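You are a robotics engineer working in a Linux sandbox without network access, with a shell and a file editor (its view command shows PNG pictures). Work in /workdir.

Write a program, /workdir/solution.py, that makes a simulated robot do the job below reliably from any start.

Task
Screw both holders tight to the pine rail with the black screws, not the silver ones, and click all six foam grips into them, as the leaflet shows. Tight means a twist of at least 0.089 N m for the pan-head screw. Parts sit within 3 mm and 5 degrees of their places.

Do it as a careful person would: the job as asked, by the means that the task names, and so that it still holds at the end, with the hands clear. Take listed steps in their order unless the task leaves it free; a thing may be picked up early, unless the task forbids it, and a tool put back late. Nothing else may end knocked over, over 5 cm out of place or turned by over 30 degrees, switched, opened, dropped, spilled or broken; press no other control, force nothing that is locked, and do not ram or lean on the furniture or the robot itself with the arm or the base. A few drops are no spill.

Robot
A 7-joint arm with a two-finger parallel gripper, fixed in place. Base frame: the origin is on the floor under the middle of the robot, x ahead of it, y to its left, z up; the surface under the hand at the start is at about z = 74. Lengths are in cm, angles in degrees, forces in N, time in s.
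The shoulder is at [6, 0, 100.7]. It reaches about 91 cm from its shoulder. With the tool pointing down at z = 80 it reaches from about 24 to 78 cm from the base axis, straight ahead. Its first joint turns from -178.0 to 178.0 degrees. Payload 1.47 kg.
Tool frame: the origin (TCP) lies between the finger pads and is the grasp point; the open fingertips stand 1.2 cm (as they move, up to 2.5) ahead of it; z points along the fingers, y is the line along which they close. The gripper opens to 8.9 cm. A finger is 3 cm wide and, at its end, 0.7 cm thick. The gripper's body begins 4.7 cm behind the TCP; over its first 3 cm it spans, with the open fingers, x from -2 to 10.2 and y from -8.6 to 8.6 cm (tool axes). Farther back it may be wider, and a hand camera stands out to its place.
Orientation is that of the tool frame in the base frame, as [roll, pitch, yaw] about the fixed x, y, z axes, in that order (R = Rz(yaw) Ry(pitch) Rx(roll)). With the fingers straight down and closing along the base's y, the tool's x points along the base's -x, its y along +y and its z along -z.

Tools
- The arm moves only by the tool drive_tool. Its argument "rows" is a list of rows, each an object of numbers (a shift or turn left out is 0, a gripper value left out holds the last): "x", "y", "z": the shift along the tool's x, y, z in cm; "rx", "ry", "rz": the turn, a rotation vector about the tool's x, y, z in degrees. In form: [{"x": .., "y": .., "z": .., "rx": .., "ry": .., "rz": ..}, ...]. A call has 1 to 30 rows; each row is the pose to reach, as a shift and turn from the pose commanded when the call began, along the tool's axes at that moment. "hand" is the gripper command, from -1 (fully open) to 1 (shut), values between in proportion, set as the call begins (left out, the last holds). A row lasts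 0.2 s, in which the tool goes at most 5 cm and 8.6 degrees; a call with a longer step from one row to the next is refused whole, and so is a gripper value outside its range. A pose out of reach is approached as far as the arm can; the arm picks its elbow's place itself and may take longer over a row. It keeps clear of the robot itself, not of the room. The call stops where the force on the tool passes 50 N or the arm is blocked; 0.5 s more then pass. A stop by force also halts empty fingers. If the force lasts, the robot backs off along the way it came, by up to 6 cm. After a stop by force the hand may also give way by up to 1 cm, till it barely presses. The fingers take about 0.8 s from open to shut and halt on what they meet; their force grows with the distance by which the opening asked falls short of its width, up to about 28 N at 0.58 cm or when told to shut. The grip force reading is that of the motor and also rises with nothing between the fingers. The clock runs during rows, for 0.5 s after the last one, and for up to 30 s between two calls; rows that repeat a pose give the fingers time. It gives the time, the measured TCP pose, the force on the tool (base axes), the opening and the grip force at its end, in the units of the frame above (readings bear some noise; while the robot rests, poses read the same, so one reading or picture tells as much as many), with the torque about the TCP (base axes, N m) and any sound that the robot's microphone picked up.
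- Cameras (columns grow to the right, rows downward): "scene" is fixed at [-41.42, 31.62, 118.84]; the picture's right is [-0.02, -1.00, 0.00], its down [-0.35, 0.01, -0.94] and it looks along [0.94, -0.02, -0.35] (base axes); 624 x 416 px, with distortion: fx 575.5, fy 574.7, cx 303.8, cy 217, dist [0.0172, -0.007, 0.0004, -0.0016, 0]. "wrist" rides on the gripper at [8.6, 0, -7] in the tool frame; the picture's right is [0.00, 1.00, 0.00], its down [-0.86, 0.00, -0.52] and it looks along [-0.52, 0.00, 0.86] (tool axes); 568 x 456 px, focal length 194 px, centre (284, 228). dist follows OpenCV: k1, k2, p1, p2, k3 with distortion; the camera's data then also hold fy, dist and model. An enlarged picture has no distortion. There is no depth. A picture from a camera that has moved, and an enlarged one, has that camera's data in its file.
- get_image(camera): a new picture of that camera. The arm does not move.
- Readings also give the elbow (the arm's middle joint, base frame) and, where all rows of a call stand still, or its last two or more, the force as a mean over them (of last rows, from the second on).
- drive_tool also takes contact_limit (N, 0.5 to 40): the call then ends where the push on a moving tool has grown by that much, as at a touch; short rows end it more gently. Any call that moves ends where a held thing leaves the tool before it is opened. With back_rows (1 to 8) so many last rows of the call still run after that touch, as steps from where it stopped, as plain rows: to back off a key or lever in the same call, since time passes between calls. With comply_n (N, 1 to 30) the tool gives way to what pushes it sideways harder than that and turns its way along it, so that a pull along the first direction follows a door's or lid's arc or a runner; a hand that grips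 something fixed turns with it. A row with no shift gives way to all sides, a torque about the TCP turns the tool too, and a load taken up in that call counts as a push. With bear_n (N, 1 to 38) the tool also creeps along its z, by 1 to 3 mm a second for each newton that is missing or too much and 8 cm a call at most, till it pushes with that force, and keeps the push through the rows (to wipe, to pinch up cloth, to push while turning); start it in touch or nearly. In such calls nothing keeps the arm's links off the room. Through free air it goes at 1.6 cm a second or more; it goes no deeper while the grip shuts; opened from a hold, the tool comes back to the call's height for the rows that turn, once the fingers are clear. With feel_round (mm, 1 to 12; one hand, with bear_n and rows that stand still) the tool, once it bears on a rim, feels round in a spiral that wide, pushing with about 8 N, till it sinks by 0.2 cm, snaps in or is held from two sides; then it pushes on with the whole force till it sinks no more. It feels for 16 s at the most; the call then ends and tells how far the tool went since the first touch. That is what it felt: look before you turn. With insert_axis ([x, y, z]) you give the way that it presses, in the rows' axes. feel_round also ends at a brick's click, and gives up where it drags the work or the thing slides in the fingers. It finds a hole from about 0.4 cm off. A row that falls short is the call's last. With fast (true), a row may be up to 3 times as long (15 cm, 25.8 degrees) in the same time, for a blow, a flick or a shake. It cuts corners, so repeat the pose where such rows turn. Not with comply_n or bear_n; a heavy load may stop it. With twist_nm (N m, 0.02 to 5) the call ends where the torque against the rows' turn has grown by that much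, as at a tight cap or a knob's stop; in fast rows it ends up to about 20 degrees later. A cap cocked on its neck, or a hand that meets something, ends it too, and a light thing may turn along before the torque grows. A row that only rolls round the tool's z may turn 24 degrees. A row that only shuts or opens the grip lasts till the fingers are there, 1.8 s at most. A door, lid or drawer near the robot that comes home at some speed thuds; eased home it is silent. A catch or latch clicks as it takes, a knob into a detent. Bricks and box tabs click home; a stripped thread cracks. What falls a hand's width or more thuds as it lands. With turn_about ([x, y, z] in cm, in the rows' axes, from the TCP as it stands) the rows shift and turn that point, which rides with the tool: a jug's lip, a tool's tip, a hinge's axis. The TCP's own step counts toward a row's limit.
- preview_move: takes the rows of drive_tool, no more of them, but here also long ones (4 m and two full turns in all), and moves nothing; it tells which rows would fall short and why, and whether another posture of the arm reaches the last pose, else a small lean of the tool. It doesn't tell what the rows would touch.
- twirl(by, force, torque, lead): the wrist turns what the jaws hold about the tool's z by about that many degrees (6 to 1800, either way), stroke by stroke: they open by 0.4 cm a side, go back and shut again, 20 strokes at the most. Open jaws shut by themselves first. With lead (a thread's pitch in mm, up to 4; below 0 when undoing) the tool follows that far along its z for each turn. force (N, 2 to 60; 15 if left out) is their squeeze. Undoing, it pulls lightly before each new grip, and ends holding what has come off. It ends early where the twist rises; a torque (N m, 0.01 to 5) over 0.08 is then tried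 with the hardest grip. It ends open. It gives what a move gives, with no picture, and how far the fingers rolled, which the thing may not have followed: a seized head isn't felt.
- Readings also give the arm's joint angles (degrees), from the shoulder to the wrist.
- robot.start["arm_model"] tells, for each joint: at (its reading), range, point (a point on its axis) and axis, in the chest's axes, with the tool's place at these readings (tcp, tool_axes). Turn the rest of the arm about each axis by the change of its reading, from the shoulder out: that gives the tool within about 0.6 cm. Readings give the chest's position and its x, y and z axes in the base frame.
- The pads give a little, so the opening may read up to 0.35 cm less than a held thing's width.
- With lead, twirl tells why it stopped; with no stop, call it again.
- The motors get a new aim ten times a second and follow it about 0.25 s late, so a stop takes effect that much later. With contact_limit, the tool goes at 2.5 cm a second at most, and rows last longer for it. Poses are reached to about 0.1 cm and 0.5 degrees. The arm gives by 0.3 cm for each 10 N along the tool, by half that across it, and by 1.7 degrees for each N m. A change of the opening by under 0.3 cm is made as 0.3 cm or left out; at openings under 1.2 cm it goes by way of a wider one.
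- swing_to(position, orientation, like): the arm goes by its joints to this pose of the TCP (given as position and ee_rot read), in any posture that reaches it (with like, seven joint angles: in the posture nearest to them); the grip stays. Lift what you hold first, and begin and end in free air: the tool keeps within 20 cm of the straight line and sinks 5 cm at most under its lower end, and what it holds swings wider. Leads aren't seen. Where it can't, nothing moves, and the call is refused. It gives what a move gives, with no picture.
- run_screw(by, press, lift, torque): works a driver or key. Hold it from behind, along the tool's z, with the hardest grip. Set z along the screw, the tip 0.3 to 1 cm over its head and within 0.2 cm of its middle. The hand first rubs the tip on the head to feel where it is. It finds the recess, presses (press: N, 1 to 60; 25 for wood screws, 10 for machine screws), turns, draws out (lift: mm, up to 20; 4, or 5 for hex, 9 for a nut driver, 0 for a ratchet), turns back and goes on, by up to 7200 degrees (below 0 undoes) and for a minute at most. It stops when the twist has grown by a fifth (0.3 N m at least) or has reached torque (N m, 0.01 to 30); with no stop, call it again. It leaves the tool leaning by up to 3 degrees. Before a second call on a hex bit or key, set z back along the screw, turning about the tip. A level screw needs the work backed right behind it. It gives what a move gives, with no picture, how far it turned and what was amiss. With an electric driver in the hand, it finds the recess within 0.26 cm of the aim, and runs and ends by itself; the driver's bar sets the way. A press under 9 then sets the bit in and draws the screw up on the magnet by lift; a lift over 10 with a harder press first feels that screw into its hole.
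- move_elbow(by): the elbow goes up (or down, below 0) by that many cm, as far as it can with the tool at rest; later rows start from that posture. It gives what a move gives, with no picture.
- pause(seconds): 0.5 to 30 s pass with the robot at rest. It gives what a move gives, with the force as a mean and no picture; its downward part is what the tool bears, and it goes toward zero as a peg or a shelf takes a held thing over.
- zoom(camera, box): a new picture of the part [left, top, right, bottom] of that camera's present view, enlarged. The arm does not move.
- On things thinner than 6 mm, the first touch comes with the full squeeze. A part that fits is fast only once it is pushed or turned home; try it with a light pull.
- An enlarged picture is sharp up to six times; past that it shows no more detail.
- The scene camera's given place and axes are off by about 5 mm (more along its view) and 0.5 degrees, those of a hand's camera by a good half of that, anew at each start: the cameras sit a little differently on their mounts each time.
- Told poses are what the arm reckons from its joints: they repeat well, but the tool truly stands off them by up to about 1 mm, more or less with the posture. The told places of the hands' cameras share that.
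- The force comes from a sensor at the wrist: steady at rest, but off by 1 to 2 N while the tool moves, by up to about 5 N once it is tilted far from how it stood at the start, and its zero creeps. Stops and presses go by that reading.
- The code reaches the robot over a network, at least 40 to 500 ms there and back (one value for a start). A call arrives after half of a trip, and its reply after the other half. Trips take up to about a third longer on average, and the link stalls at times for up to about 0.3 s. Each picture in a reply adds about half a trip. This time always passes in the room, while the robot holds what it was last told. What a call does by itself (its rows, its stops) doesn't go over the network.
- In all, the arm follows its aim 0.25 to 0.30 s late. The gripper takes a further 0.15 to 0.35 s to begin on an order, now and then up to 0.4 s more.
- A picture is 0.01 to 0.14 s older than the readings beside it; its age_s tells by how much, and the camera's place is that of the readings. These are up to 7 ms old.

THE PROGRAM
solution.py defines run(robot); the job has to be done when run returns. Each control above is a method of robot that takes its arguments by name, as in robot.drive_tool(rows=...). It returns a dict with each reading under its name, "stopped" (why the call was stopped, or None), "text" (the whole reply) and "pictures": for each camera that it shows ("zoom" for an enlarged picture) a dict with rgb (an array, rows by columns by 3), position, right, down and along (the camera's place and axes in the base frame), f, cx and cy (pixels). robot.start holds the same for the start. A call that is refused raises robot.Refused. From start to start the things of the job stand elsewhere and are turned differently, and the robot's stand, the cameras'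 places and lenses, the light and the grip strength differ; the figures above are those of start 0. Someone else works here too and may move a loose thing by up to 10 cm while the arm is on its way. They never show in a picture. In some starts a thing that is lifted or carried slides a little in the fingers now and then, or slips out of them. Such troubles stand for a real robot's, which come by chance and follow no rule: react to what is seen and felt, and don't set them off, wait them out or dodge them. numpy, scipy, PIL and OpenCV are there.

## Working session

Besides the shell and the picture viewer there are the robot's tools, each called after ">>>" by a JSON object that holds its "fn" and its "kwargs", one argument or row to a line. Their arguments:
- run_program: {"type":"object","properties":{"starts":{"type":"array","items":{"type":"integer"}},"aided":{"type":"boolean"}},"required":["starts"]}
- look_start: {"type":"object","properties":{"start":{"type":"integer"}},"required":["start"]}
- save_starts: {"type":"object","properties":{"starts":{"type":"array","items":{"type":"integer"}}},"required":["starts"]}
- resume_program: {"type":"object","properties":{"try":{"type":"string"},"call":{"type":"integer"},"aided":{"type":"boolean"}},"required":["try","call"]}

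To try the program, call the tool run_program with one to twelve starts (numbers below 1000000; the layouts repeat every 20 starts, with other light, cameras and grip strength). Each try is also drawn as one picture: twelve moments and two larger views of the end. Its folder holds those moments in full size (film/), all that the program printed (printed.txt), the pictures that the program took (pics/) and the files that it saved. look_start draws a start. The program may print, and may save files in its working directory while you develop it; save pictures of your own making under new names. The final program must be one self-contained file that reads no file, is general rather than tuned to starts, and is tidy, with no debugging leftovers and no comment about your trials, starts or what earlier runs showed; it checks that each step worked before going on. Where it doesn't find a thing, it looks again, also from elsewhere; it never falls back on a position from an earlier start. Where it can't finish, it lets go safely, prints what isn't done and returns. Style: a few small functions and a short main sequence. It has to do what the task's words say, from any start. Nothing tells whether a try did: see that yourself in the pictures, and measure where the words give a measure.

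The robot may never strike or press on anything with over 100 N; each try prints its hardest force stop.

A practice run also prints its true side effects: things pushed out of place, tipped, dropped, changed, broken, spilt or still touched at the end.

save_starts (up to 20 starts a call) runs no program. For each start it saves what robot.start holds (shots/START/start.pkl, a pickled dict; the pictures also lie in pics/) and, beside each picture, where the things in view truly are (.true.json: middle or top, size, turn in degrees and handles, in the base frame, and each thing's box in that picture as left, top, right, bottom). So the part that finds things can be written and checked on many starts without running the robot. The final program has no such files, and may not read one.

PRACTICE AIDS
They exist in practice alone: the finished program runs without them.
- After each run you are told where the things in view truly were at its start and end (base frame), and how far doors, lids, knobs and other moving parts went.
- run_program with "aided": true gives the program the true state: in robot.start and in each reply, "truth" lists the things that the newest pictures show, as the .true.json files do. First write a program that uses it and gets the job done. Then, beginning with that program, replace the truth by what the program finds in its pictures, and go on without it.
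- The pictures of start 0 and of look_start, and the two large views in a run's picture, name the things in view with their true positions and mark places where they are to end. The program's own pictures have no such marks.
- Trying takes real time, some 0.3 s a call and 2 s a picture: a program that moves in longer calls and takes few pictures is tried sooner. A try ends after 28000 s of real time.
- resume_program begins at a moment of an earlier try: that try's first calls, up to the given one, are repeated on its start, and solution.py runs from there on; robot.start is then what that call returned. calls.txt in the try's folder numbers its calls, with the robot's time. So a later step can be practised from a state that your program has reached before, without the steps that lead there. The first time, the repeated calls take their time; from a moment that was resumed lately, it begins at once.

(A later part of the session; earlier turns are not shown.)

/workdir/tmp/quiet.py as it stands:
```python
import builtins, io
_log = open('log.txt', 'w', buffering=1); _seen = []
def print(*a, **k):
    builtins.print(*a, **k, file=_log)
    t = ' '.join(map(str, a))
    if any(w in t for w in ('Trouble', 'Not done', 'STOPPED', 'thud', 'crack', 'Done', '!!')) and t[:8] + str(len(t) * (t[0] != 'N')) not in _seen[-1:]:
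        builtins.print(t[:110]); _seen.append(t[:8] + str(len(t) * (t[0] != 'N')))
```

>>> {"fn": "resume_program", "kwargs": {
  "try": "116_start77",
  "call": 294,
  "aided": true
}}

```text
start 77: the program ran to its end; ended at 1347 s after 421 calls; force stops 0; side effects: none; picture: runs/120_start77/film.png
truly, at the start (base frame, cm): three-slot holder middle [36.3, -19.9, 77.0], turned 0.0 degrees; three-slot holder middle [15.0, -39.3, 77.0], turned -115.0 degrees; foam grip middle [52.2, -13.8, 75.3], turned 99.0 degrees; foam grip middle [71.9, -18.2, 75.3], turned -14.0 degrees; foam grip middle [63.6, -11.6, 75.3], turned -158.0 degrees; foam grip middle [69.8, -31.7, 75.3], turned 135.0 degrees; foam grip middle [61.4, -32.9, 75.3], turned 89.0 degrees; foam grip middle [73.2, -27.2, 75.3], turned 167.0 degrees; pan-head screw middle [-6.7, -51.4, 74.3], turned 126.0 degrees; pan-head screw middle [0.9, -65.5, 74.3], turned 121.0 degrees; pan-head screw middle [15.5, -51.1, 74.3], turned 92.0 degrees; boxed screw middle [48.4, -9.2, 74.7], turned 123.0 degrees; boxed screw middle [46.5, -7.2, 74.7], turned -5.0 degrees; screw carton middle [48.6, -6.6, 74.8], turned -131.0 degrees; boxed screw middle [50.8, -6.0, 74.7], turned -178.0 degrees; boxed screw middle [49.1, -4.4, 74.7], turned 168.0 degrees
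truly, at the end (base frame, cm): three-slot holder middle [43.1, -37.3, 80.5], turned 45.0 degrees; three-slot holder middle [26.9, -53.6, 80.5], turned -135.0 degrees; foam grip middle [52.2, -13.8, 75.3], turned 99.0 degrees; foam grip middle [71.9, -18.2, 75.3], turned -14.0 degrees; foam grip middle [63.6, -11.6, 75.3], turned -158.0 degrees; foam grip middle [69.8, -31.7, 75.3], turned 135.0 degrees; foam grip middle [61.4, -32.9, 75.3], turned 89.0 degrees; foam grip middle [73.2, -27.2, 75.3], turned 167.0 degrees; pan-head screw middle [33.5, -47.0, 77.4], turned -111.0 degrees; pan-head screw middle [36.6, -43.9, 78.5], turned -168.0 degrees; pan-head screw middle [49.7, -30.7, 78.5], turned 60.0 degrees; rack top rail middle [35.0, -45.4, 75.9], turned -135.0 degrees; screw block middle [0.8, -58.5, 75.1], turned -135.0 degrees; leaflet middle [59.1, -60.3, 87.3], turned -126.0 degrees; boxed screw middle [48.4, -9.2, 74.7], turned 123.0 degrees; boxed screw middle [46.5, -7.2, 74.7], turned -5.0 degrees
truly, parts that move: way bar (green end pushed in: it drives in; red: o slides from -5 (shut) to 5 (open) mm: 5 at the start, 5 to 5 on the way, 5 at the end; electric cross screwdriver shaft turns from 0 (shut) to 360 (open) degrees: 0 at the start, -4492.6 to 0 on the way, -4492.6 at the end
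  take holder -1.6 0 False 3.4 5.0 [-0. -0. -1.]
  fit 4 holder 1 0.41 [ 0.19 -0.34  0.  ] [0. 0. 2.] err [ 0.01 -0.11 -0.33] tilt 5 yaw 0
   T three-sl [-11.46  -0.11   6.53] 45.0 0
   T three-sl [12.3  -1.52  6.83] -147.0 0
   T pan-head [ 0.64 -2.72  4.13] -129.0 81
   T pan-head [-2.12 -0.11  4.53] -168.0 0
   T pan-head [-20.79  -0.12   4.53] 60.0 0
  take screw 0.9 0 False 0.9 2.5 [ 0.35  0.51 -0.79]
  fit 60 holder 1 0.2 [0.11 0.   0.  ] [0. 0. 0.] err [-0.71  1.43 -0.33] tilt 0 yaw -12
Trouble: a holder is not where it was seated.
survey 109 leafle -5,18; screwd 39,9; holder 12,-1; foam g -28,10 -34,-10 -45,7 -44,-4 -40,14 -34,15; screw 25,-14;
  take holder -1.6 0 False 3.4 5.0 [-0. -0. -1.]
  home 0 [-0.01 -0.06] 0.3
  home 1 [-0.05  0.02] 0.01
  seated [-0.06 -0.03 -0.09 -0.05] [ 0.13 -0.04 -0.06]
  travel off 157 0.08 [  0.  70. -69. 137. -24.   1. 115.] [-60.  28.  -9. 130. -98.  52. 155.]
  home 0 [ 0.05 -0.05] 0.0
  head0175 [0.12 0.02] 0.26
  take screwdriver 7.93 0 False 4.1 6.2 [ 0.66  0.27 -0.7 ]
  tip0196 [ 0.08 -0.4 ] 0.63
  head0199 [0.24 0.06] 0.1
  tip0205 [-0.28 -0.68] 0.67
  home 0 [-0.01 -0.07] -0.14
Trouble: a screw is not tight.
survey 280 leafle -5,18; screwd 38,9; holder ; foam g -27,10 -34,-10 -45,7 -44,-4 -40,14 -34,15; screw 1,-2;
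  take screw 4.73 0 False 2 4.35 [ 0.26  0.   -0.97]
  home 0 [0.04 0.05] 0.06
  take screwdriver 8.01 0 False 4.1 6.2 [ 0.67  0.26 -0.69]
    360 heard: click
  press -1.27 [-0.98 -0.04 13.1 ] 0.38
  tip0372 [ 0.34 -0.06] 0.74
    384 heard: click
  press -1.26 [-0.72  0.87 10.79] 0.45
    385 heard: click
  tip0397 [-0.28 -0.64] 0.66
  home 0 [0.11 0.02] 0.57
  home 1 [-0.13 -0.21] -0.18
   T three-sl [-11.38  -0.18   6.53] 45.0 0
   T three-sl [11.6  -0.1   6.53] -135.0 0
   T pan-head [ 2.26 -0.11  3.43] -111.0 0
   T pan-head [-2.12 -0.11  4.53] -168.0 0
   T pan-head [-20.72  -0.19   4.53] 60.0 0
```

```bash
cd /workdir && cat dev/final.sh dev/mk.sh && wc -l src/*.py && ls runs | tail -5
```

```text
#!/bin/bash
cd /workdir && cat src/*.py | grep -v "^ *DEBUG(" > solution.py && cd tmp && python -c "
import sys; sys.path.insert(0,'/workdir'); import solution" && cd .. && wc solution.py && awk 'length>125' solution.py | wc -l; python -m pyflakes solution.py 2>&1 | head
#!/bin/bash
cd /workdir && cat src/*.py dev/dbg.py tmp/quiet.py $1 > solution.py && cd tmp && python -c "
import sys; sys.path.insert(0,'/workdir'); import solution"
  103 src/a_geometry.py
   73 src/b_shapes.py
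  125 src/c_arm.py
  202 src/d_vision.py
   58 src/e_space.py
  162 src/f_kinds.py
  192 src/g_bench.py
  178 src/h_handling.py
  436 src/i_job.py
 1529 total
116_start88
117_start83
118_start77
119_start77
120_start77
```

```bash
cd /workdir && cat src/i_job.py
```

```text
# ---------------------------------------------------------------- the job

TIGHT = 0.089  # N m
MOST_LEAN = 53  # of the fingers to the screwdriver; with more, its tip leaves the picture


def look_over(bench):
    """Find the rail and the loose things; where one is missing, look again from elsewhere."""
    if not bench.arm.mount.any():
        bench.find_rail()
    for aside in (0, 4, -4):
        bench.survey(aside)
        if len(bench.loose + bench.fitted) == Driver.count + Holder.count + Foam.count + Screw.count:
            return


def clear_jig(bench):
    """Fetch the screws that lie too close to the rail to be reached once the holders are on."""
    for part in bench.loose:
        if isinstance(part, Screw) and (abs(origin(inverse(bench.rail) @ part.pose)) < (31, 9, 9)).all():
            bench.inspect(part)
            take(bench, part)
            lay_out(bench, part.pose)


def count_as_fitted(bench, part, pose):
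    part.pose = pose
    bench.loose.remove(part)
    bench.fitted.append(part)


def fitted_at(bench, place):
    return next((part for part in bench.fitted if gap(part.pose, place) < 2), None)


def count_as_loose(bench, part):
    bench.fitted.remove(part)
    bench.loose.append(part)


def recess_of(bench, number):
    """The place of the left (0) or right (1) holder."""
    return bench.rail @ shift((HOLDER_AT[number], 0, SEAT))


def on_holder(bench, number, x, height):
    """An upright pose on a holder, `x` to the right of its middle."""
    pose = fitted_at(bench, recess_of(bench, number)).pose
    return pose @ SQUARE[int(axis(pose, X) @ axis(bench.rail, X) < 0)] @ shift((x, 0, height))


def sight_holder(bench, number, place):
    """The rail has play in its jig: see where a holder is now, and return where a place on it has gone."""
    holder = fitted_at(bench, recess_of(bench, number))
    before = holder.pose
    if not bench.fit(holder, [bench.arm.look(origin(place), 7)], [before], holder.seated, 0.5):
        if not any(part.driven and gap(part.pose, before) < 11 for part in bench.fitted):
            count_as_loose(bench, holder)
        raise Trouble('a holder is not where it was seated')
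    return holder.pose @ inverse(before) @ place


def feel_home(bench, place, hover, slacks, stride):
    """Lower the held part into its place; while it stops short by over a (growing) slack, try again on a spiral."""
    arm = bench.arm
    for count in range(16):
        aim = shift(stride * np.sqrt(count) * heading(137.5 * count)) @ place @ bench.grasp
        arm.move(raised(aim, hover), step=0.5, rest=1)
        check_grip(bench)
        above = lower(arm, aim, 2.5, 0.2)
        DEBUG('home', count, origin(inverse(place) @ arm.pose @ inverse(bench.grasp))[:2], above)
        if above < np.interp(count, (0, 5), slacks):
            return check_grip(bench)
        arm.move(raised(aim, hover), step=0.5)
        if arm.squeeze < 5:
            grip_part(arm, bench.held, bench.span)
    raise Trouble(f'the {bench.held.name} does not sink into its place')


def set_in_recess(bench, recess):
    """Put the held holder into a recess, aiming by the pilot hole on the camera's side."""
    arm = bench.arm
    place = carry(bench, handy(bench, [recess @ half for half in SQUARE[:2]]), (0, -3.6, 1.3))
    look_in_hand(bench, 0.7)
    hole = max((place @ shift(x * X) for x in HOLE_AT), key=lambda hole: origin(hole) @ axis(arm.pose, X))
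    off, match = slide_outline(arm.look(origin(hole), 2.5), PILOT_HOLE, hole, 0.6, 1)
    DEBUG('slide', bench, PILOT_HOLE, hole, off, match)
    place = shift(off * (match > 0.6)) @ place
    arm.move(raised(place @ bench.grasp, 1.3), step=1)
    feel_home(bench, place, 0.8, (0.07, 0.12), 0.03)
    release(bench)
    return place


def seat_holder(bench, number):
    """Put a holder into its recess, unless one is there."""
    recess = recess_of(bench, number)
    if fitted_at(bench, recess):
        return None
    holder = nearest(bench, Holder, recess)
    upright = bench.inspect(holder)
    for _ in range(5):
        take(bench, holder)
        if not upright:
            lay_out(bench, recess)
            upright = bench.inspect(holder)
            continue
        place = set_in_recess(bench, recess)
        if not bench.fit(holder, bench.two_views(holder), [place], holder.set_down, 1):
            break
        corners = apply(inverse(place) @ holder.pose, HOLDER[0]) - HOLDER[0]
        DEBUG('seated', corners[::2, 2], origin(inverse(recess) @ holder.pose))
        if abs(corners).max() < 0.45 and np.ptp(corners[:, 2]) < 0.2 and corners[:, 2].mean() < 0.16:
            holder.shape = SUNK_HOLDER
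            return count_as_fitted(bench, holder, level([*holder.pose[:2, 3], recess[2, 3]], holder.yaw()))
    raise Trouble('a holder does not lie flat in its recess')


def facing_holder(bench, point, x, twists):
    """Upright poses at the end `x` of a holder, the fingers pointing at it or, by a twist, away from the robot."""
    away = yaw_of(axis(bench.rail, Y)) - yaw_of(axis(bench.grasp, Z))
    return [level(point, away + np.sign(x) * (90 - twist)) for twist in twists]


def gather(bench, part, spot):
    """Pinch up a part that lies astray about a spot on a dark holder. Returns False if what is there holds fast."""
    arm, bench.held = bench.arm, None
    height = 1.5 * part.radius
    for clearance in (0.25, 0.15, 0.05):
        bench.back_out()
        arm.grip(2.4 * part.radius)
        over = bench.travel(*(spot @ hand_at(height * Z, yaw, 0, fingertip(0) * Z) for yaw in (0, 180)))
        lower(arm, raised(over, clearance - height))
        if arm.grip(0) > 0.15:
            grasp = inverse(spot @ part.rests[0]) @ arm.pose
            if arm.move(raised(arm.pose, 0.6), step=0.06, contact_limit=5):
                arm.grip(2.4 * part.radius)
                return False
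            bench.held, bench.grasp, bench.span = part, grasp, arm.width + part.squash / 2
            break
    return True


def gather_screw(bench, screw, number, x):
    return gather(bench, screw, on_holder(bench, number, x + 0.3 * np.sign(x), TAB))


def find_head(bench, place):
    """How far the head of a standing screw is from its place, or None if it is not seen there."""
    off, match = slide_outline(bench.arm.look(origin(place), 2), SCREW_HEAD, place, 0.3, 0)
    DEBUG('slide', bench, SCREW_HEAD, place, off, match)
    return off if match > 0.18 else None


def start_screw(bench, number, x):
    """Stand a screw in its hole, unless one is there."""
    seat_holder(bench, number)
    head = on_holder(bench, number, x, SCREW_TIP)
    if fitted_at(bench, head):
        return
    take_for_fitting(bench, Screw, head)
    screw = bench.held
    place = carry(bench, facing_holder(bench, origin(head), x, range(0, 61, 6)), (0, -7.5, 1.3))
    look_in_hand(bench)
    place = sight_holder(bench, number, place)
    bench.arm.move(raised(place @ bench.grasp, 1.3), step=1)
    try:
        feel_home(bench, place, 0.9, (0.16, 0.3), 0.06)
        release(bench)
        if find_head(bench, place) is None:
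            raise Trouble('a screw does not stand upright in its hole')
    except Trouble:
        if not bench.held or bench.arm.width < 0.15:
            gather_screw(bench, screw, number, x)
        raise
    count_as_fitted(bench, screw, place)


def sight_driver(bench, sign, tone):
    """See how the screwdriver sits in the fingers: by its handle, then by its tip. Returns whether the tip was seen."""
    arm, upright = bench.arm, bench.arrival @ inverse(bench.grasp)
    look_in_hand(bench, 0.5)
    arm.move(upright @ bench.grasp, rest=1)
    pose = arm.pose @ inverse(bench.grasp)
    off, match = slide_outline(arm.look(origin(pose), 3), BIT, pose, 1.8, sign, tone)
    DEBUG('slide', bench, BIT, pose, off, match)
    if match > 0.5:
        lever = origin(pose) - origin(arm.pose)
        tilt = turn(np.degrees(np.cross(lever, off) / (lever @ lever)))
        bench.grasp = inverse(shift(origin(pose) + off) @ tilt @ shift(-origin(pose)) @ pose) @ arm.pose
    return match > 0.5


def bring_driver(bench, number, x):
    """Bring the screwdriver near a hole, and return its pose in the head of a screw that stands there."""
    arm = bench.arm
    if bench.held and bench.grasp[2, 2] > -np.cos(np.radians(MOST_LEAN)):
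        put_driver_back(bench)
    if not bench.held:
        driver = nearest(bench, Driver, bench.stand)
        bench.inspect(driver)
        bench.stand = level([*driver.pose[:2, 3], bench.stand[2, 3]], driver.yaw())
        take(bench, driver)
    places = facing_holder(bench, origin(on_holder(bench, number, x, SCREW_TIP)), x, (70, 80, 60, 90, 50))
    place = carry(bench, places, (-4 * np.sign(x), -4.5, 5))  # there the tip shows against the holder's dark side
    if not sight_driver(bench, -1, View.lightness):
        raise Trouble('the tip of the screwdriver is not in sight')
    aside = 2.8 * heading(facing(arm.pose) + 30 * np.sign(x))  # there the bit does not hide the head
    arm.move(shift(aside + 1.4 * Z) @ place @ bench.grasp, step=1.5, rest=1)
    return sight_holder(bench, number, place)


def press(arm, free, sound, force, depth, give):
    """Press down harder and harder, giving way sideways, till a sound is heard or the force or the depth is reached."""
    lowest, before = arm.pose[2, 3] - depth, arm.heard[sound]
    for _ in range(16):
        push = arm.force - free
        DEBUG('pressing', _, arm.pose[2, 3] - lowest - depth, push, arm.torque)
        if arm.heard[sound] > before or push[2] > force or arm.pose[2, 3] < lowest:
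            break
        arm.move(shift([*(give * push[:2]), -0.3]) @ arm.pose, step=0.11, rest=8)


def ease(bench, height, force, torque):
    """Slide the screwdriver's tip up or down to a height, giving way to whatever adds to the wrist's force and torque."""
    arm = bench.arm
    for count in range(40):
        tip, push = arm.pose @ inverse(bench.grasp), arm.force - force
        twist = (arm.torque - torque - np.cross(origin(tip) - origin(arm.pose), push) / 100)[2]
        way = height - tip[2, 3]
        drag = -np.sign(way) * push[2]
        DEBUG('ease', way, push, twist)
        if abs(way) < 0.2:
            return
        free = drag < -2 or drag < 1.5 and abs(twist) < 0.1
        step = np.clip(way, -0.5, 0.3) if free else 0.12 * np.sign(way * (3 - drag))
        back = np.clip(6 * twist, -2, 2) + (-1) ** count * (drag > 1.5)
        arm.move(shift([*np.clip(0.05 * push[:2], -0.15, 0.15), step]) @ tip @ turn(back * Z) @ bench.grasp, rest=3)
        check_grip(bench)
    raise Trouble('the bit sticks')


def run_in(bench, place):
    """Set the bit into a screw and press. Returns whether the clutch has clicked with the head down on the holder."""
    arm, aim, clicks = bench.arm, place @ bench.grasp, bench.arm.heard['click']
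    for _ in range(4):
        arm.move(raised(aim, 1), step=0.7, rest=3)
        force, torque = arm.force, arm.torque
        above = lower(arm, aim, 2, 0.4)
        DEBUG('touch', above, origin(inverse(place) @ arm.pose @ inverse(bench.grasp)))
        if gap(arm.pose @ inverse(bench.grasp), raised(place, above)) < 0.13:
            break
    press(arm, force, 'click', 20, 2 + above, 0.015)
    DEBUG('press', arm.pose[2, 3] - aim[2, 3], arm.force - force, arm.torque[2] - torque[2])
    tight = arm.heard['click'] > clicks and arm.pose[2, 3] < aim[2, 3] - 0.85 and arm.torque[2] - torque[2] > TIGHT
    ease(bench, place[2, 3], force, torque)
    arm.move(raised(arm.pose, 2), step=1)
    return tight


def drive_screw(bench, number, x):
    """Drive a screw tight. One that has fallen over, or does not take, is picked off to be stood up anew."""
    start_screw(bench, number, x)
    screw = fitted_at(bench, on_holder(bench, number, x, SCREW_TIP))
    for _ in range(3):
        place = bring_driver(bench, number, x)
        off = find_head(bench, place)
        if off is None and not screw.driven:
            break
        screw.driven = True
        if run_in(bench, place if off is None else shift(off) @ place):
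            return
        DEBUG('!! not tight')
    put_driver_back(bench)
    screw.driven = not gather_screw(bench, screw, number, x)
    if not screw.driven:
        count_as_loose(bench, screw)
    raise Trouble('a screw is not tight')


def stands(bench):
    """Where the screwdriver may go back: where it stood or, if its block has been moved, at a hole seen near there."""
    yield bench.stand
    top, views = raised(bench.stand, BLOCK_TOP), []
    for side in (6, -6):
        bench.travel(*(bench.stand @ bench.grasp @ shift((0, side * part, -back)) for part in (1, 0.3) for back in (19, 23, 15)))
        views.append(bench.arm.look(origin(top), 15))
    for socket, _ in search(views, (top, 12, 12), Socket, [])[:6]:
        x, _, z = apply(inverse(bench.leaflet), origin(socket.pose))
        if abs(x) > 22 or z > 2:
            yield raised(socket.pose, -BLOCK_TOP)


def find_socket(bench):
    """Bring the screwdriver beside the socket of its block, and return the pose in which it is to stand there."""
    for stand in stands(bench):
        goals = [raised(stand @ bench.grasp @ shift((0, side, -3)), 7.5) for side in (2, -2)]
        if any(bench.space().allows(goal, headroom=0) for goal in goals):
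            bench.travel(*goals)
            off, match = slide_outline(bench.arm.look(apply(stand, BLOCK_TOP * Z), 2.5), SOCKET, stand, 1, 1)
            DEBUG('socket', off, match)
            if match > 0.52:
                return shift(off) @ stand
    raise Trouble('the block of the screwdriver is not in sight')


def put_driver_back(bench):
    arm = bench.arm
    if bench.held:
        bench.stand = find_socket(bench)
        sight_driver(bench, 1, View.woodiness)
        arm.move(raised(bench.stand @ bench.grasp, 8), step=1, rest=3)
        force, torque = arm.force, arm.torque
        feel_home(bench, raised(bench.stand, 5.2), 1.8, (0.3, 0.55), 0.25)
        ease(bench, bench.stand[2, 3] + 2.5, force, torque)
        lower(arm, bench.stand @ bench.grasp, 4, 0.2)
        release(bench, 2)


def drop_foam(bench, number, x):
    """Set a foam grip's foot into its pocket, well in the middle, and let it slide down."""
    entry = on_holder(bench, number, x, HOLDER_TOP + 0.8)
    take_for_fitting(bench, Foam, entry)
    foam = bench.held
    bench.snaps[number, x] = bench.arm.heard['snap']
    entry = sight_holder(bench, number, carry(bench, handy(bench, [entry @ half for half in SQUARE[:2]]), 2.5 * Z))
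    DEBUG('inhand', bench, entry)
    feel_home(bench, entry, 1.8, (0.6, 0.65), 0.1)
    bench.arm.centre(entry @ bench.grasp)
    DEBUG('entry', origin(inverse(entry) @ bench.arm.pose @ inverse(bench.grasp)), bench.arm.width, bench.arm.squeeze)
    release(bench)
    bench.loose.remove(foam)


def click_foam(bench, number, x):
    """Press what is in a pocket home with the shut fingers. Returns how far it stood above its place, and the force used."""
    arm, top = bench.arm, on_holder(bench, number, x, FOAM_TOP)
    arm.grip(0)
    hands = (turn(lean * Y) @ hand_at(0 * Z, yaw, 0, fingertip(0) * Z) for lean in (0, -8, 8, -16, 16) for yaw in (90, -90))
    touch = raised(bench.travel(*(raised(top, 4) @ hand for hand in hands)), -4)
    free, snaps = arm.rest(), arm.heard['snap']
    above = lower(arm, touch, 4, 0.8)
    DEBUG('top', above)
    if -0.6 < above < 1.5 and arm.heard['snap'] == snaps:
        press(arm, free, 'snap', 36, 1 + above, 0.035)
    force = arm.force[2] - free[2]
    arm.move(raised(touch, 4), step=1, rest=1)
    DEBUG('foam', bench, raised(top, -2.1))
    return above, force


def fit_foam(bench, number, x):
    """Fill a pocket, unless a foam grip has gone into it in an earlier go, and press till it has snapped."""
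    heard, top = bench.arm.heard, on_holder(bench, number, x, FOAM_TOP)
    if (number, x) not in bench.snaps or click_foam(bench, number, x)[0] < -0.6:
        drop_foam(bench, number, x)
    for _ in range(4):
        above, bench.efforts[number, x] = click_foam(bench, number, x)
        if above < -0.6:
            raise Trouble('a foam grip has missed its pocket')
        if heard['snap'] > bench.snaps[number, x]:
            return bench.fitted.append(Foam(raised(top, -2.1)))
    if above > 0.8:
        gather(bench, Foam(top), raised(top, 0.2))
    raise Trouble('a foam grip has not clicked')


def secure_foams(bench):
    """Listen whether all foam grips stay in; while one has popped out, press them again, the stiffest first."""
    arm = bench.arm
    for _ in range(4):
        arm.rest(5)
        snaps = arm.heard['snap']
        if snaps - arm.heard['pop'] >= Foam.count:
            return
        for slot in sorted(bench.efforts, key=bench.efforts.get, reverse=True):
            if arm.heard['snap'] == snaps:
                click_foam(bench, *slot)
    raise Trouble('a foam grip pops out again')


def empty_hand(bench):
    """Feel whether the fingers still hold something, and if so put it down."""
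    arm, part = bench.arm, bench.held
    arm.rest(1)
    if part and arm.width > 0.15 and arm.squeeze > LEAST_SQUEEZE:
        put_driver_back(bench) if isinstance(part, Driver) else lay_out(bench, arm.pose)
    bench.held = None


def withdraw(bench):
    """Put down what the fingers still hold, on the bench if nowhere else, and take the hand away."""
    with contextlib.suppress(Trouble):
        empty_hand(bench)
    if bench.held:
        bench.back_out()
        lay_out(bench, bench.arm.pose)
    if bench.rail is not None:
        bench.travel(bench.rail @ HOME)


def let_go(bench):
    """Set the held part down gently on whatever is under it."""
    lower(bench.arm, raised(bench.arm.pose, BENCH_HEIGHT - bench.arm.pose[2, 3]))
    release(bench)


def attempt(bench, step, *details):
    """Do a step; after trouble, empty the hand, see where everything lies now and try again."""
    for tries in range(12):
        try:
            if tries:
                bench.back_out()
            if tries and step not in (look_over, withdraw):
                empty_hand(bench)
                look_over(bench)
            step(bench, *details)
            return True
        except (Trouble, bench.arm.robot.Refused) as trouble:
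            print(f'Trouble: {trouble}.')
    return False


def run(robot):
    bench = Bench(Arm(robot))
    holes, slots = (list(itertools.product((0, 1), places)) for places in (HOLE_AT, SLOT_AT))
    steps = [(look_over,), (clear_jig,), (seat_holder, 0), (seat_holder, 1)]
    steps += [(step, *hole) for step in (start_screw, drive_screw) for hole in holes] + [(put_driver_back,)]
    steps += [(fit_foam, *slot) for slot in slots] + [(secure_foams,)]
    while steps and attempt(bench, *steps[0]):
        DEBUG('stage', bench, steps[0][0].__name__, *steps[0][1:])
        steps.pop(0)
    if not attempt(bench, withdraw) and bench.held:
        let_go(bench)
    for step, *details in steps:
        print('Not done:', step.__name__.replace('_', ' '), *details)
```

```bash
cd /workdir && cat src/h_handling.py src/c_arm.py
```

```text
# ---------------------------------------------------------------- handling

LEAST_SQUEEZE = 0.7  # N


def nearest(bench, kind, place):
    parts = [part for part in bench.loose if type(part) is kind]
    if not parts:
        raise Trouble(f'no loose {kind.name} is in sight')
    return min(parts, key=lambda part: gap(part.pose, place))


def lower(arm, goal, force=3.0, beyond=0.0):
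    """Come straight down to a pose, gently. Returns how far above it the hand has stopped."""
    for height, step in ((0.5, 0.4), (-beyond, 0.08)):
        if arm.pose[2, 3] > goal[2, 3] + height + 0.1 and arm.move(raised(goal, height), step=step, contact_limit=force):
            break
    return arm.pose[2, 3] - goal[2, 3]


def hovers(arm, space, part, pose):
    """Poses above a grasp from which nothing hides the part."""
    eye = apply(pose @ inverse(arm.camera.tool), arm.camera.eye)
    heights = part.hover + np.array([0, 2, 5, 9])
    return [raised(pose, height) for height in heights if space.in_sight(apply(part.pose, part.middle), eye + height * Z)]


def grip_part(arm, part, width, firmness=1.0):
    """Shut the fingers on a hard part. Squeeze a soft one a little; while it jitters in them, anew and harder."""
    arm.grip(width - firmness * part.squash if part.squash else 0)
    if arm.stopped and firmness < 1:
        arm.grip(width + 1)
        grip_part(arm, part, width, firmness + 0.15)


def single_out(arm, screw, opening):
    """While the fingers have closed on two screws side by side, edge toward the head of the one and try again."""
    way = heading(facing(arm.pose))
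    for _ in range(8):
        if arm.width < 1.15:
            return
        arm.grip(opening)
        arm.move(shift(np.copysign(0.25, way @ axis(screw.pose, Z)) * way) @ arm.pose, contact_limit=3)
        arm.grip(0)


def pick(bench, part, grasp, width, opening, firmness=1.0):
    """Take a part, the tool at `grasp` in the part's frame, after a last look from just above."""
    arm, planned = bench.arm, part.pose
    arm.grip(opening)
    bench.travel(*hovers(arm, bench.space(opening, part), part, planned @ grasp))
    if not bench.fit(part, [arm.look(apply(planned, part.middle), part.radius)], [planned], part.lying, 0.5, 0.22):
        raise Trouble(f'a {part.name} has been moved')
    arm.move(raised(part.pose @ grasp, part.hover - 0.3), step=1.5)
    above = lower(arm, part.pose @ grasp, 2.5, 0.15 * isinstance(part, Screw))
    DEBUG('lowered', above)
    if above > 0.3:
        raise Trouble(f'the fingers met something beside a {part.name}')
    grip_part(arm, part, width, firmness)
    if isinstance(part, Screw) and width < 1:
        single_out(arm, part, opening)
    off = origin(inverse(part.pose @ grasp) @ arm.pose) * (1, 0, 1)
    bench.held, bench.grasp, bench.span = part, grasp @ shift(off), width
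    check_grip(bench)
    arm.move(raised(arm.pose, 8 if isinstance(part, Driver) else 2), step=0.7)
    check_grip(bench)


def ways_down(bench, part, grasp):
    """Poses, at or just over its usual rest, in which a part held at `grasp` leaves the hand clear of the bench top."""
    space = Space(bench.arm.chain, [([BENCH_TOP], np.eye(4))], 4)
    rests = [getattr(part, 'on_its_side', part.rests[0]) @ spin for spin in part.spins]
    steep = [rest for rest in rests if (rest @ grasp)[2, 2] + abs((rest @ grasp)[2, 1]) / 2 < -0.45]
    return [raised(rest, max(-space.room(rest @ grasp), 0)) for rest in steep if space.room(rest @ grasp) > -1.2]


def take(bench, part):
    """Take a part in the plainest way that has room, keeps it in sight and, if may be, lets it be laid down as usual."""
    arm, spaces = bench.arm, {}

    def cost(way):
        return way[0] + abs(wrap(facing(way[1]) - yaw_of(origin(way[1]) - arm.chain.points[0]))) / 150

    ways = sorted(part.grasps(bench.floor(part)), key=cost)
    with bench.trusting(part):
        for spare, anyhow, (_, pose, width, opening) in itertools.product((0, -0.2, -0.5), (False, True), ways):
            space = spaces[opening] = spaces.get(opening) or bench.space(opening, part)
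            grasp = inverse(part.pose) @ pose
            if space.allows(pose, spare, 8) and (anyhow or ways_down(bench, part, grasp)):
                if bench.plan(bench.space(opening), hovers(arm, space, part, pose)):
                    DEBUG('take', part.name, _, spare, anyhow, width, opening, axis(inverse(bench.rail) @ pose, Z))
                    return pick(bench, part, grasp, width, opening)
        raise Trouble(f'there is no room to take a {part.name}')


def check_grip(bench):
    if abs(bench.arm.width - bench.span) > 0.5 + bench.held.squash or bench.arm.squeeze < LEAST_SQUEEZE:
        raise Trouble(f'the {bench.held.name} is not in the fingers as it should be')


def look_in_hand(bench, least=0.4):
    """See how the held part sits in the fingers now."""
    arm, part = bench.arm, bench.held
    check_grip(bench)
    part.pose = arm.pose @ inverse(bench.grasp)
    view = arm.look(apply(part.pose, part.middle), part.radius)
    if not any(bench.fit(part, [view], [part.pose], part.gripped, reach, least) for reach in (0.6, 2)):
        raise Trouble(f'the {part.name} has shifted in the fingers')
    bench.grasp = inverse(part.pose) @ arm.pose


def carry(bench, places, offset):
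    """Bring the held part to an offset (in the rail's axes) from the first of the places that has room; return that."""
    space = bench.space(bench.span + 0.6, load=False)
    places = [place for headroom in (15, 9, 3) for place in places if space.allows(place @ bench.grasp, -0.1, headroom)]
    goals = [shift(axis(bench.rail, offset)) @ place @ bench.grasp for place in places]
    goal = bench.travel(*goals)
    return next(place for place, other in zip(places, goals) if other is goal)


def handy(bench, places):
    """The places, sorted by how little the wrist has to turn to bring the held part there."""
    def spin(place):
        joints = bench.arm.chain.posture(place @ bench.grasp)
        return 999 if joints is None else abs(joints - bench.arm.joints).max()
    return sorted(places, key=spin)


def release(bench, play=1.0):
    arm, part = bench.arm, bench.held
    part.pose = arm.pose @ inverse(bench.grasp)
    arm.grip(bench.span + play)
    bench.held = None
    arm.move(raised(arm.pose, part.hover + 1), step=1)


def resting_places(bench, points):
    """Poses for the held part at these points: first those where its fitting grasp has room, last those as it is held."""
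    part = bench.held
    spots = [bench.rail @ level(point, yaw) for point in points for yaw in (180, 0, 200, -20, 220, -40, 165, 15, 270, 90)]
    rests = ways_down(bench, part, bench.grasp)
    if rests and hasattr(part, 'fitting'):
        empty, hand = bench.space(part.fitting[1], load=False), raised(part.rests[0] @ part.fitting[0], 1.2)
        yield from (spot @ rest for spot in spots if empty.allows(spot @ hand, 1) for rest in rests)
    yield from (spot @ rest for spot in spots for rest in rests)
    held = turn(turn_of(bench.arm.pose @ inverse(bench.grasp)))
    lowest = min(apply(held, cloud(part.shape))[:, 2].min(), apply(held @ bench.grasp, cloud(hand_shape(1)))[:, 2].min())
    yield from (spot @ raised(held, -lowest) for spot in spots)


def lay_out(bench, near):
    """Lay the held part on a free spot before the rail."""
    space = bench.space(bench.span + 1)
    points = sorted(itertools.product(range(-28, 25, 4), (-14, -18, -11, -22), (0,)),
                    key=lambda point: norm(apply(bench.rail, point) - origin(near)) + 3 * abs(point[1] + 14))
    points = [point for point in points if norm(apply(bench.rail, point) - origin(bench.held.pose)) > 3.5]
    free = (place for place in resting_places(bench, points) if space.allows(raised(place @ bench.grasp, 1.5), 1))
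    place = carry(bench, list(itertools.islice(free, 8)), 3 * Z)
    lower(bench.arm, place @ bench.grasp, 2.0, 0.1)
    release(bench)


def take_for_fitting(bench, kind, place):
    """Take a screw or a foam grip from behind; lay it out anew till the hand has room for that."""
    part = nearest(bench, kind, place)
    grasp, opening = part.fitting
    for _ in range(5):
        known = bench.inspect(part)
        x, y, _ = apply(inverse(bench.rail), origin(part.pose))
        space = bench.space(opening, part)
        for spin in part.spins if known and abs(x) < 30 and y < -8 else ():
            if space.allows(raised(part.pose @ spin @ grasp, 0.5), 0.3):
                return pick(bench, part, spin @ grasp, part.holds[0].width, opening, 0.58)  # squashed foam would wedge
        take(bench, part)
        lay_out(bench, place)
    raise Trouble(f'a {part.name} does not stay as it is laid')


# ---------------------------------------------------------------- the arm

LEAST_BEND = 33  # of the elbow, which is straight at 23 degrees


class Trouble(Exception):
    """A step did not work."""


class Chain:
    """The arm's kinematics."""

    def __init__(self, start):
        model, chest = start['arm_model'], np.array(start['chest position'])
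        self.zero, self.limits = np.array(model['at']), np.array(model['range']).T
        self.limits[0, 3] = LEAST_BEND
        self.points, self.axes = chest + model['point'], np.array([a / norm(a) for a in model['axis']])
        self.tool = shift(chest + model['tcp']) @ turn(turn_of(np.array(model['tool_axes']).T))

    def forward(self, joints):
        """The tool's pose, and a point and the direction of each joint's axis."""
        pose, points, axes = np.eye(4), [], []
        for point, direction, angle in zip(self.points, self.axes, joints - self.zero):
            points.append(apply(pose, point))
            axes.append(axis(pose, direction))
            pose = pose @ shift(point) @ turn(direction * angle) @ shift(-point)
        return pose @ self.tool, np.array(points), np.array(axes)

    def solve(self, goal, joints, margin=0):
        """Joint angles near the given ones that reach the goal and keep a margin from their limits, or None."""
        for _ in range(30):
            joints = np.clip(joints, self.limits[0] + margin, self.limits[1] - margin)
            pose, points, axes = self.forward(joints)
            miss = np.r_[origin(goal) - origin(pose), 25 * np.radians(turn_of(goal @ inverse(pose)))]
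            if norm(miss) < 0.05:
                return joints
            slopes = np.vstack([np.cross(axes, origin(pose) - points).T, 25 * axes.T])
            step = np.degrees(slopes.T @ np.linalg.solve(slopes @ slopes.T + np.eye(6), miss))
            joints = joints + step * min(1, 25 / np.abs(step).max())
        return None

    def posture(self, goal):
        """An elbow-up posture that reaches the goal, or None."""
        bearing = yaw_of(apply(goal, -24.7 * Z) - self.points[0])
        joints = self.solve(goal, [bearing, 10, 0, 90, 0, 70, wrap(bearing - facing(goal))], 6)
        return joints if joints is not None and abs(joints[2]) < 45 and joints[5] > 0 else None


class Arm:
    """The robot's controls, in terms of poses in the base frame."""

    def __init__(self, robot):
        self.robot, self.chain, self.mount, self.heard = robot, Chain(robot.start), np.zeros(6), Counter()
        self.note(robot.start)
        self.camera = View(robot.start['pictures']['wrist'], self.mount, self.pose, self.width)

    def note(self, reply):
        self.pose = shift(reply['position'])
        self.pose[:3, :3] = Rotation.from_euler('xyz', reply['ee_rot'], degrees=True).as_matrix()
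        self.width, self.squeeze, self.joints = reply['gripper_width'], reply['finger_force'], np.array(reply['joint angles'])
        self.force, self.torque = np.array(reply.get('mean force', reply['force'])), np.array(reply['wrist_torque'])
        self.heard.update(re.findall(r'\w+', ' '.join(re.findall('^heard(.*)', reply['text'], re.MULTILINE))))
        self.stopped = reply.get('stopped')

    def follow(self, poses, **options):
        """One call through these poses. Returns why it was stopped, or None."""
        moves = [inverse(self.pose) @ pose for pose in poses]
        rows = [dict(zip(('x', 'y', 'z', 'rx', 'ry', 'rz'), np.r_[origin(m), turn_of(m)].tolist())) for m in moves]
        self.note(self.robot.drive_tool(rows=rows, **options))
        return self.stopped

    def move(self, *goals, step=4.0, rest=0, **options):
        """Go straight from goal to goal, `step` cm a row. Returns why it was stopped, or None."""
        poses = [pose for leg in zip((self.pose, *goals), goals) for pose in between(*leg, step)] + [goals[-1]] * rest
        for first in range(0, len(poses), 30):
            stopped = self.follow(poses[first:first + 30], **options)
            if stopped or gap(self.pose, poses[first:first + 30][-1]) > 1.5:
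                return stopped or 'the arm fell short'
        return None

    def centre(self, goal):
        """Close the last gap to the upright line through a pose."""
        for _ in range(5):
            aim = raised(goal, self.pose[2, 3] - goal[2, 3])
            if gap(self.pose, aim) > 0.05:
                self.move(aim, rest=1)

    def swing(self, goal, joints):
        """Go by the joints to a posture, if the arm finds a way."""
        angles = Rotation.from_matrix(goal[:3, :3]).as_euler('xyz', degrees=True).tolist()
        with contextlib.suppress(self.robot.Refused):
            self.robot.swing_to(position=origin(goal).tolist(), orientation=angles, like=joints.tolist())
            self.note(self.robot.pause(seconds=0.5))

    def bend_elbow(self):
        """Bring back an elbow that has come straight, keeping the hand's direction."""
        if self.joints[3] < LEAST_BEND + 2:
            nearer = shift(2.5 * heading(yaw_of(self.chain.points[0] - origin(self.pose)))) @ self.pose
            self.swing(nearer, self.joints + (50 - self.joints[3]) * np.array([0, -0.5, 0, 1, 0, -0.5, 0]))

    def rest(self, seconds=0.6):
        """Stand still, and return the force on the tool."""
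        self.follow([self.pose] * round(5 * seconds))
        return self.force

    def grip(self, width):
        self.follow([self.pose] * 5, hand=float(np.clip(1 - 2 * width / 8.87, -1, 1)))
        if abs(self.width - width) > 0.15 and self.squeeze < 2:
            self.rest(1)
        return self.width

    def look(self, point=None, radius=None):
        """A wrist picture: the whole view, or enlarged to show `radius` cm round a point."""
        if point is None:
            picture = self.robot.get_image(camera='wrist')['pictures']['wrist']
        else:
            seen = apply(self.camera.tool @ inverse(self.pose), point)
            size = np.array(self.camera.rgb.shape[1::-1])
            half = size / 2 * np.clip(2.3 * radius * self.camera.f / norm(seen - self.camera.eye) / size[1], 1 / 6, 1)
            middle = np.clip(self.camera.pixels(seen), half, size - half)
            corners = np.r_[middle - half, middle + half].round().astype(int).tolist()
            picture = self.robot.zoom(camera='wrist', box=corners)['pictures']['zoom']
        return View(picture, self.mount, self.pose, self.width)
```

```bash
cd /workdir && cp -r src dev/src_120 && dev/mk.sh && tail -5 solution.py && cat tmp/quiet.py
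```

```text
def print(*a, **k):
    builtins.print(*a, **k, file=_log)
    t = ' '.join(map(str, a))
    if any(w in t for w in ('Trouble', 'Not done', 'STOPPED', 'thud', 'crack', 'Done', '!!')) and t[:8] + str(len(t) * (t[0] != 'N')) not in _seen[-1:]:
        builtins.print(t[:110]); _seen.append(t[:8] + str(len(t) * (t[0] != 'N')))
import builtins, io
_log = open('log.txt', 'w', buffering=1); _seen = []
def print(*a, **k):
    builtins.print(*a, **k, file=_log)
    t = ' '.join(map(str, a))
    if any(w in t for w in ('Trouble', 'Not done', 'STOPPED', 'thud', 'crack', 'Done', '!!')) and t[:8] + str(len(t) * (t[0] != 'N')) not in _seen[-1:]:
        builtins.print(t[:110]); _seen.append(t[:8] + str(len(t) * (t[0] != 'N')))
```

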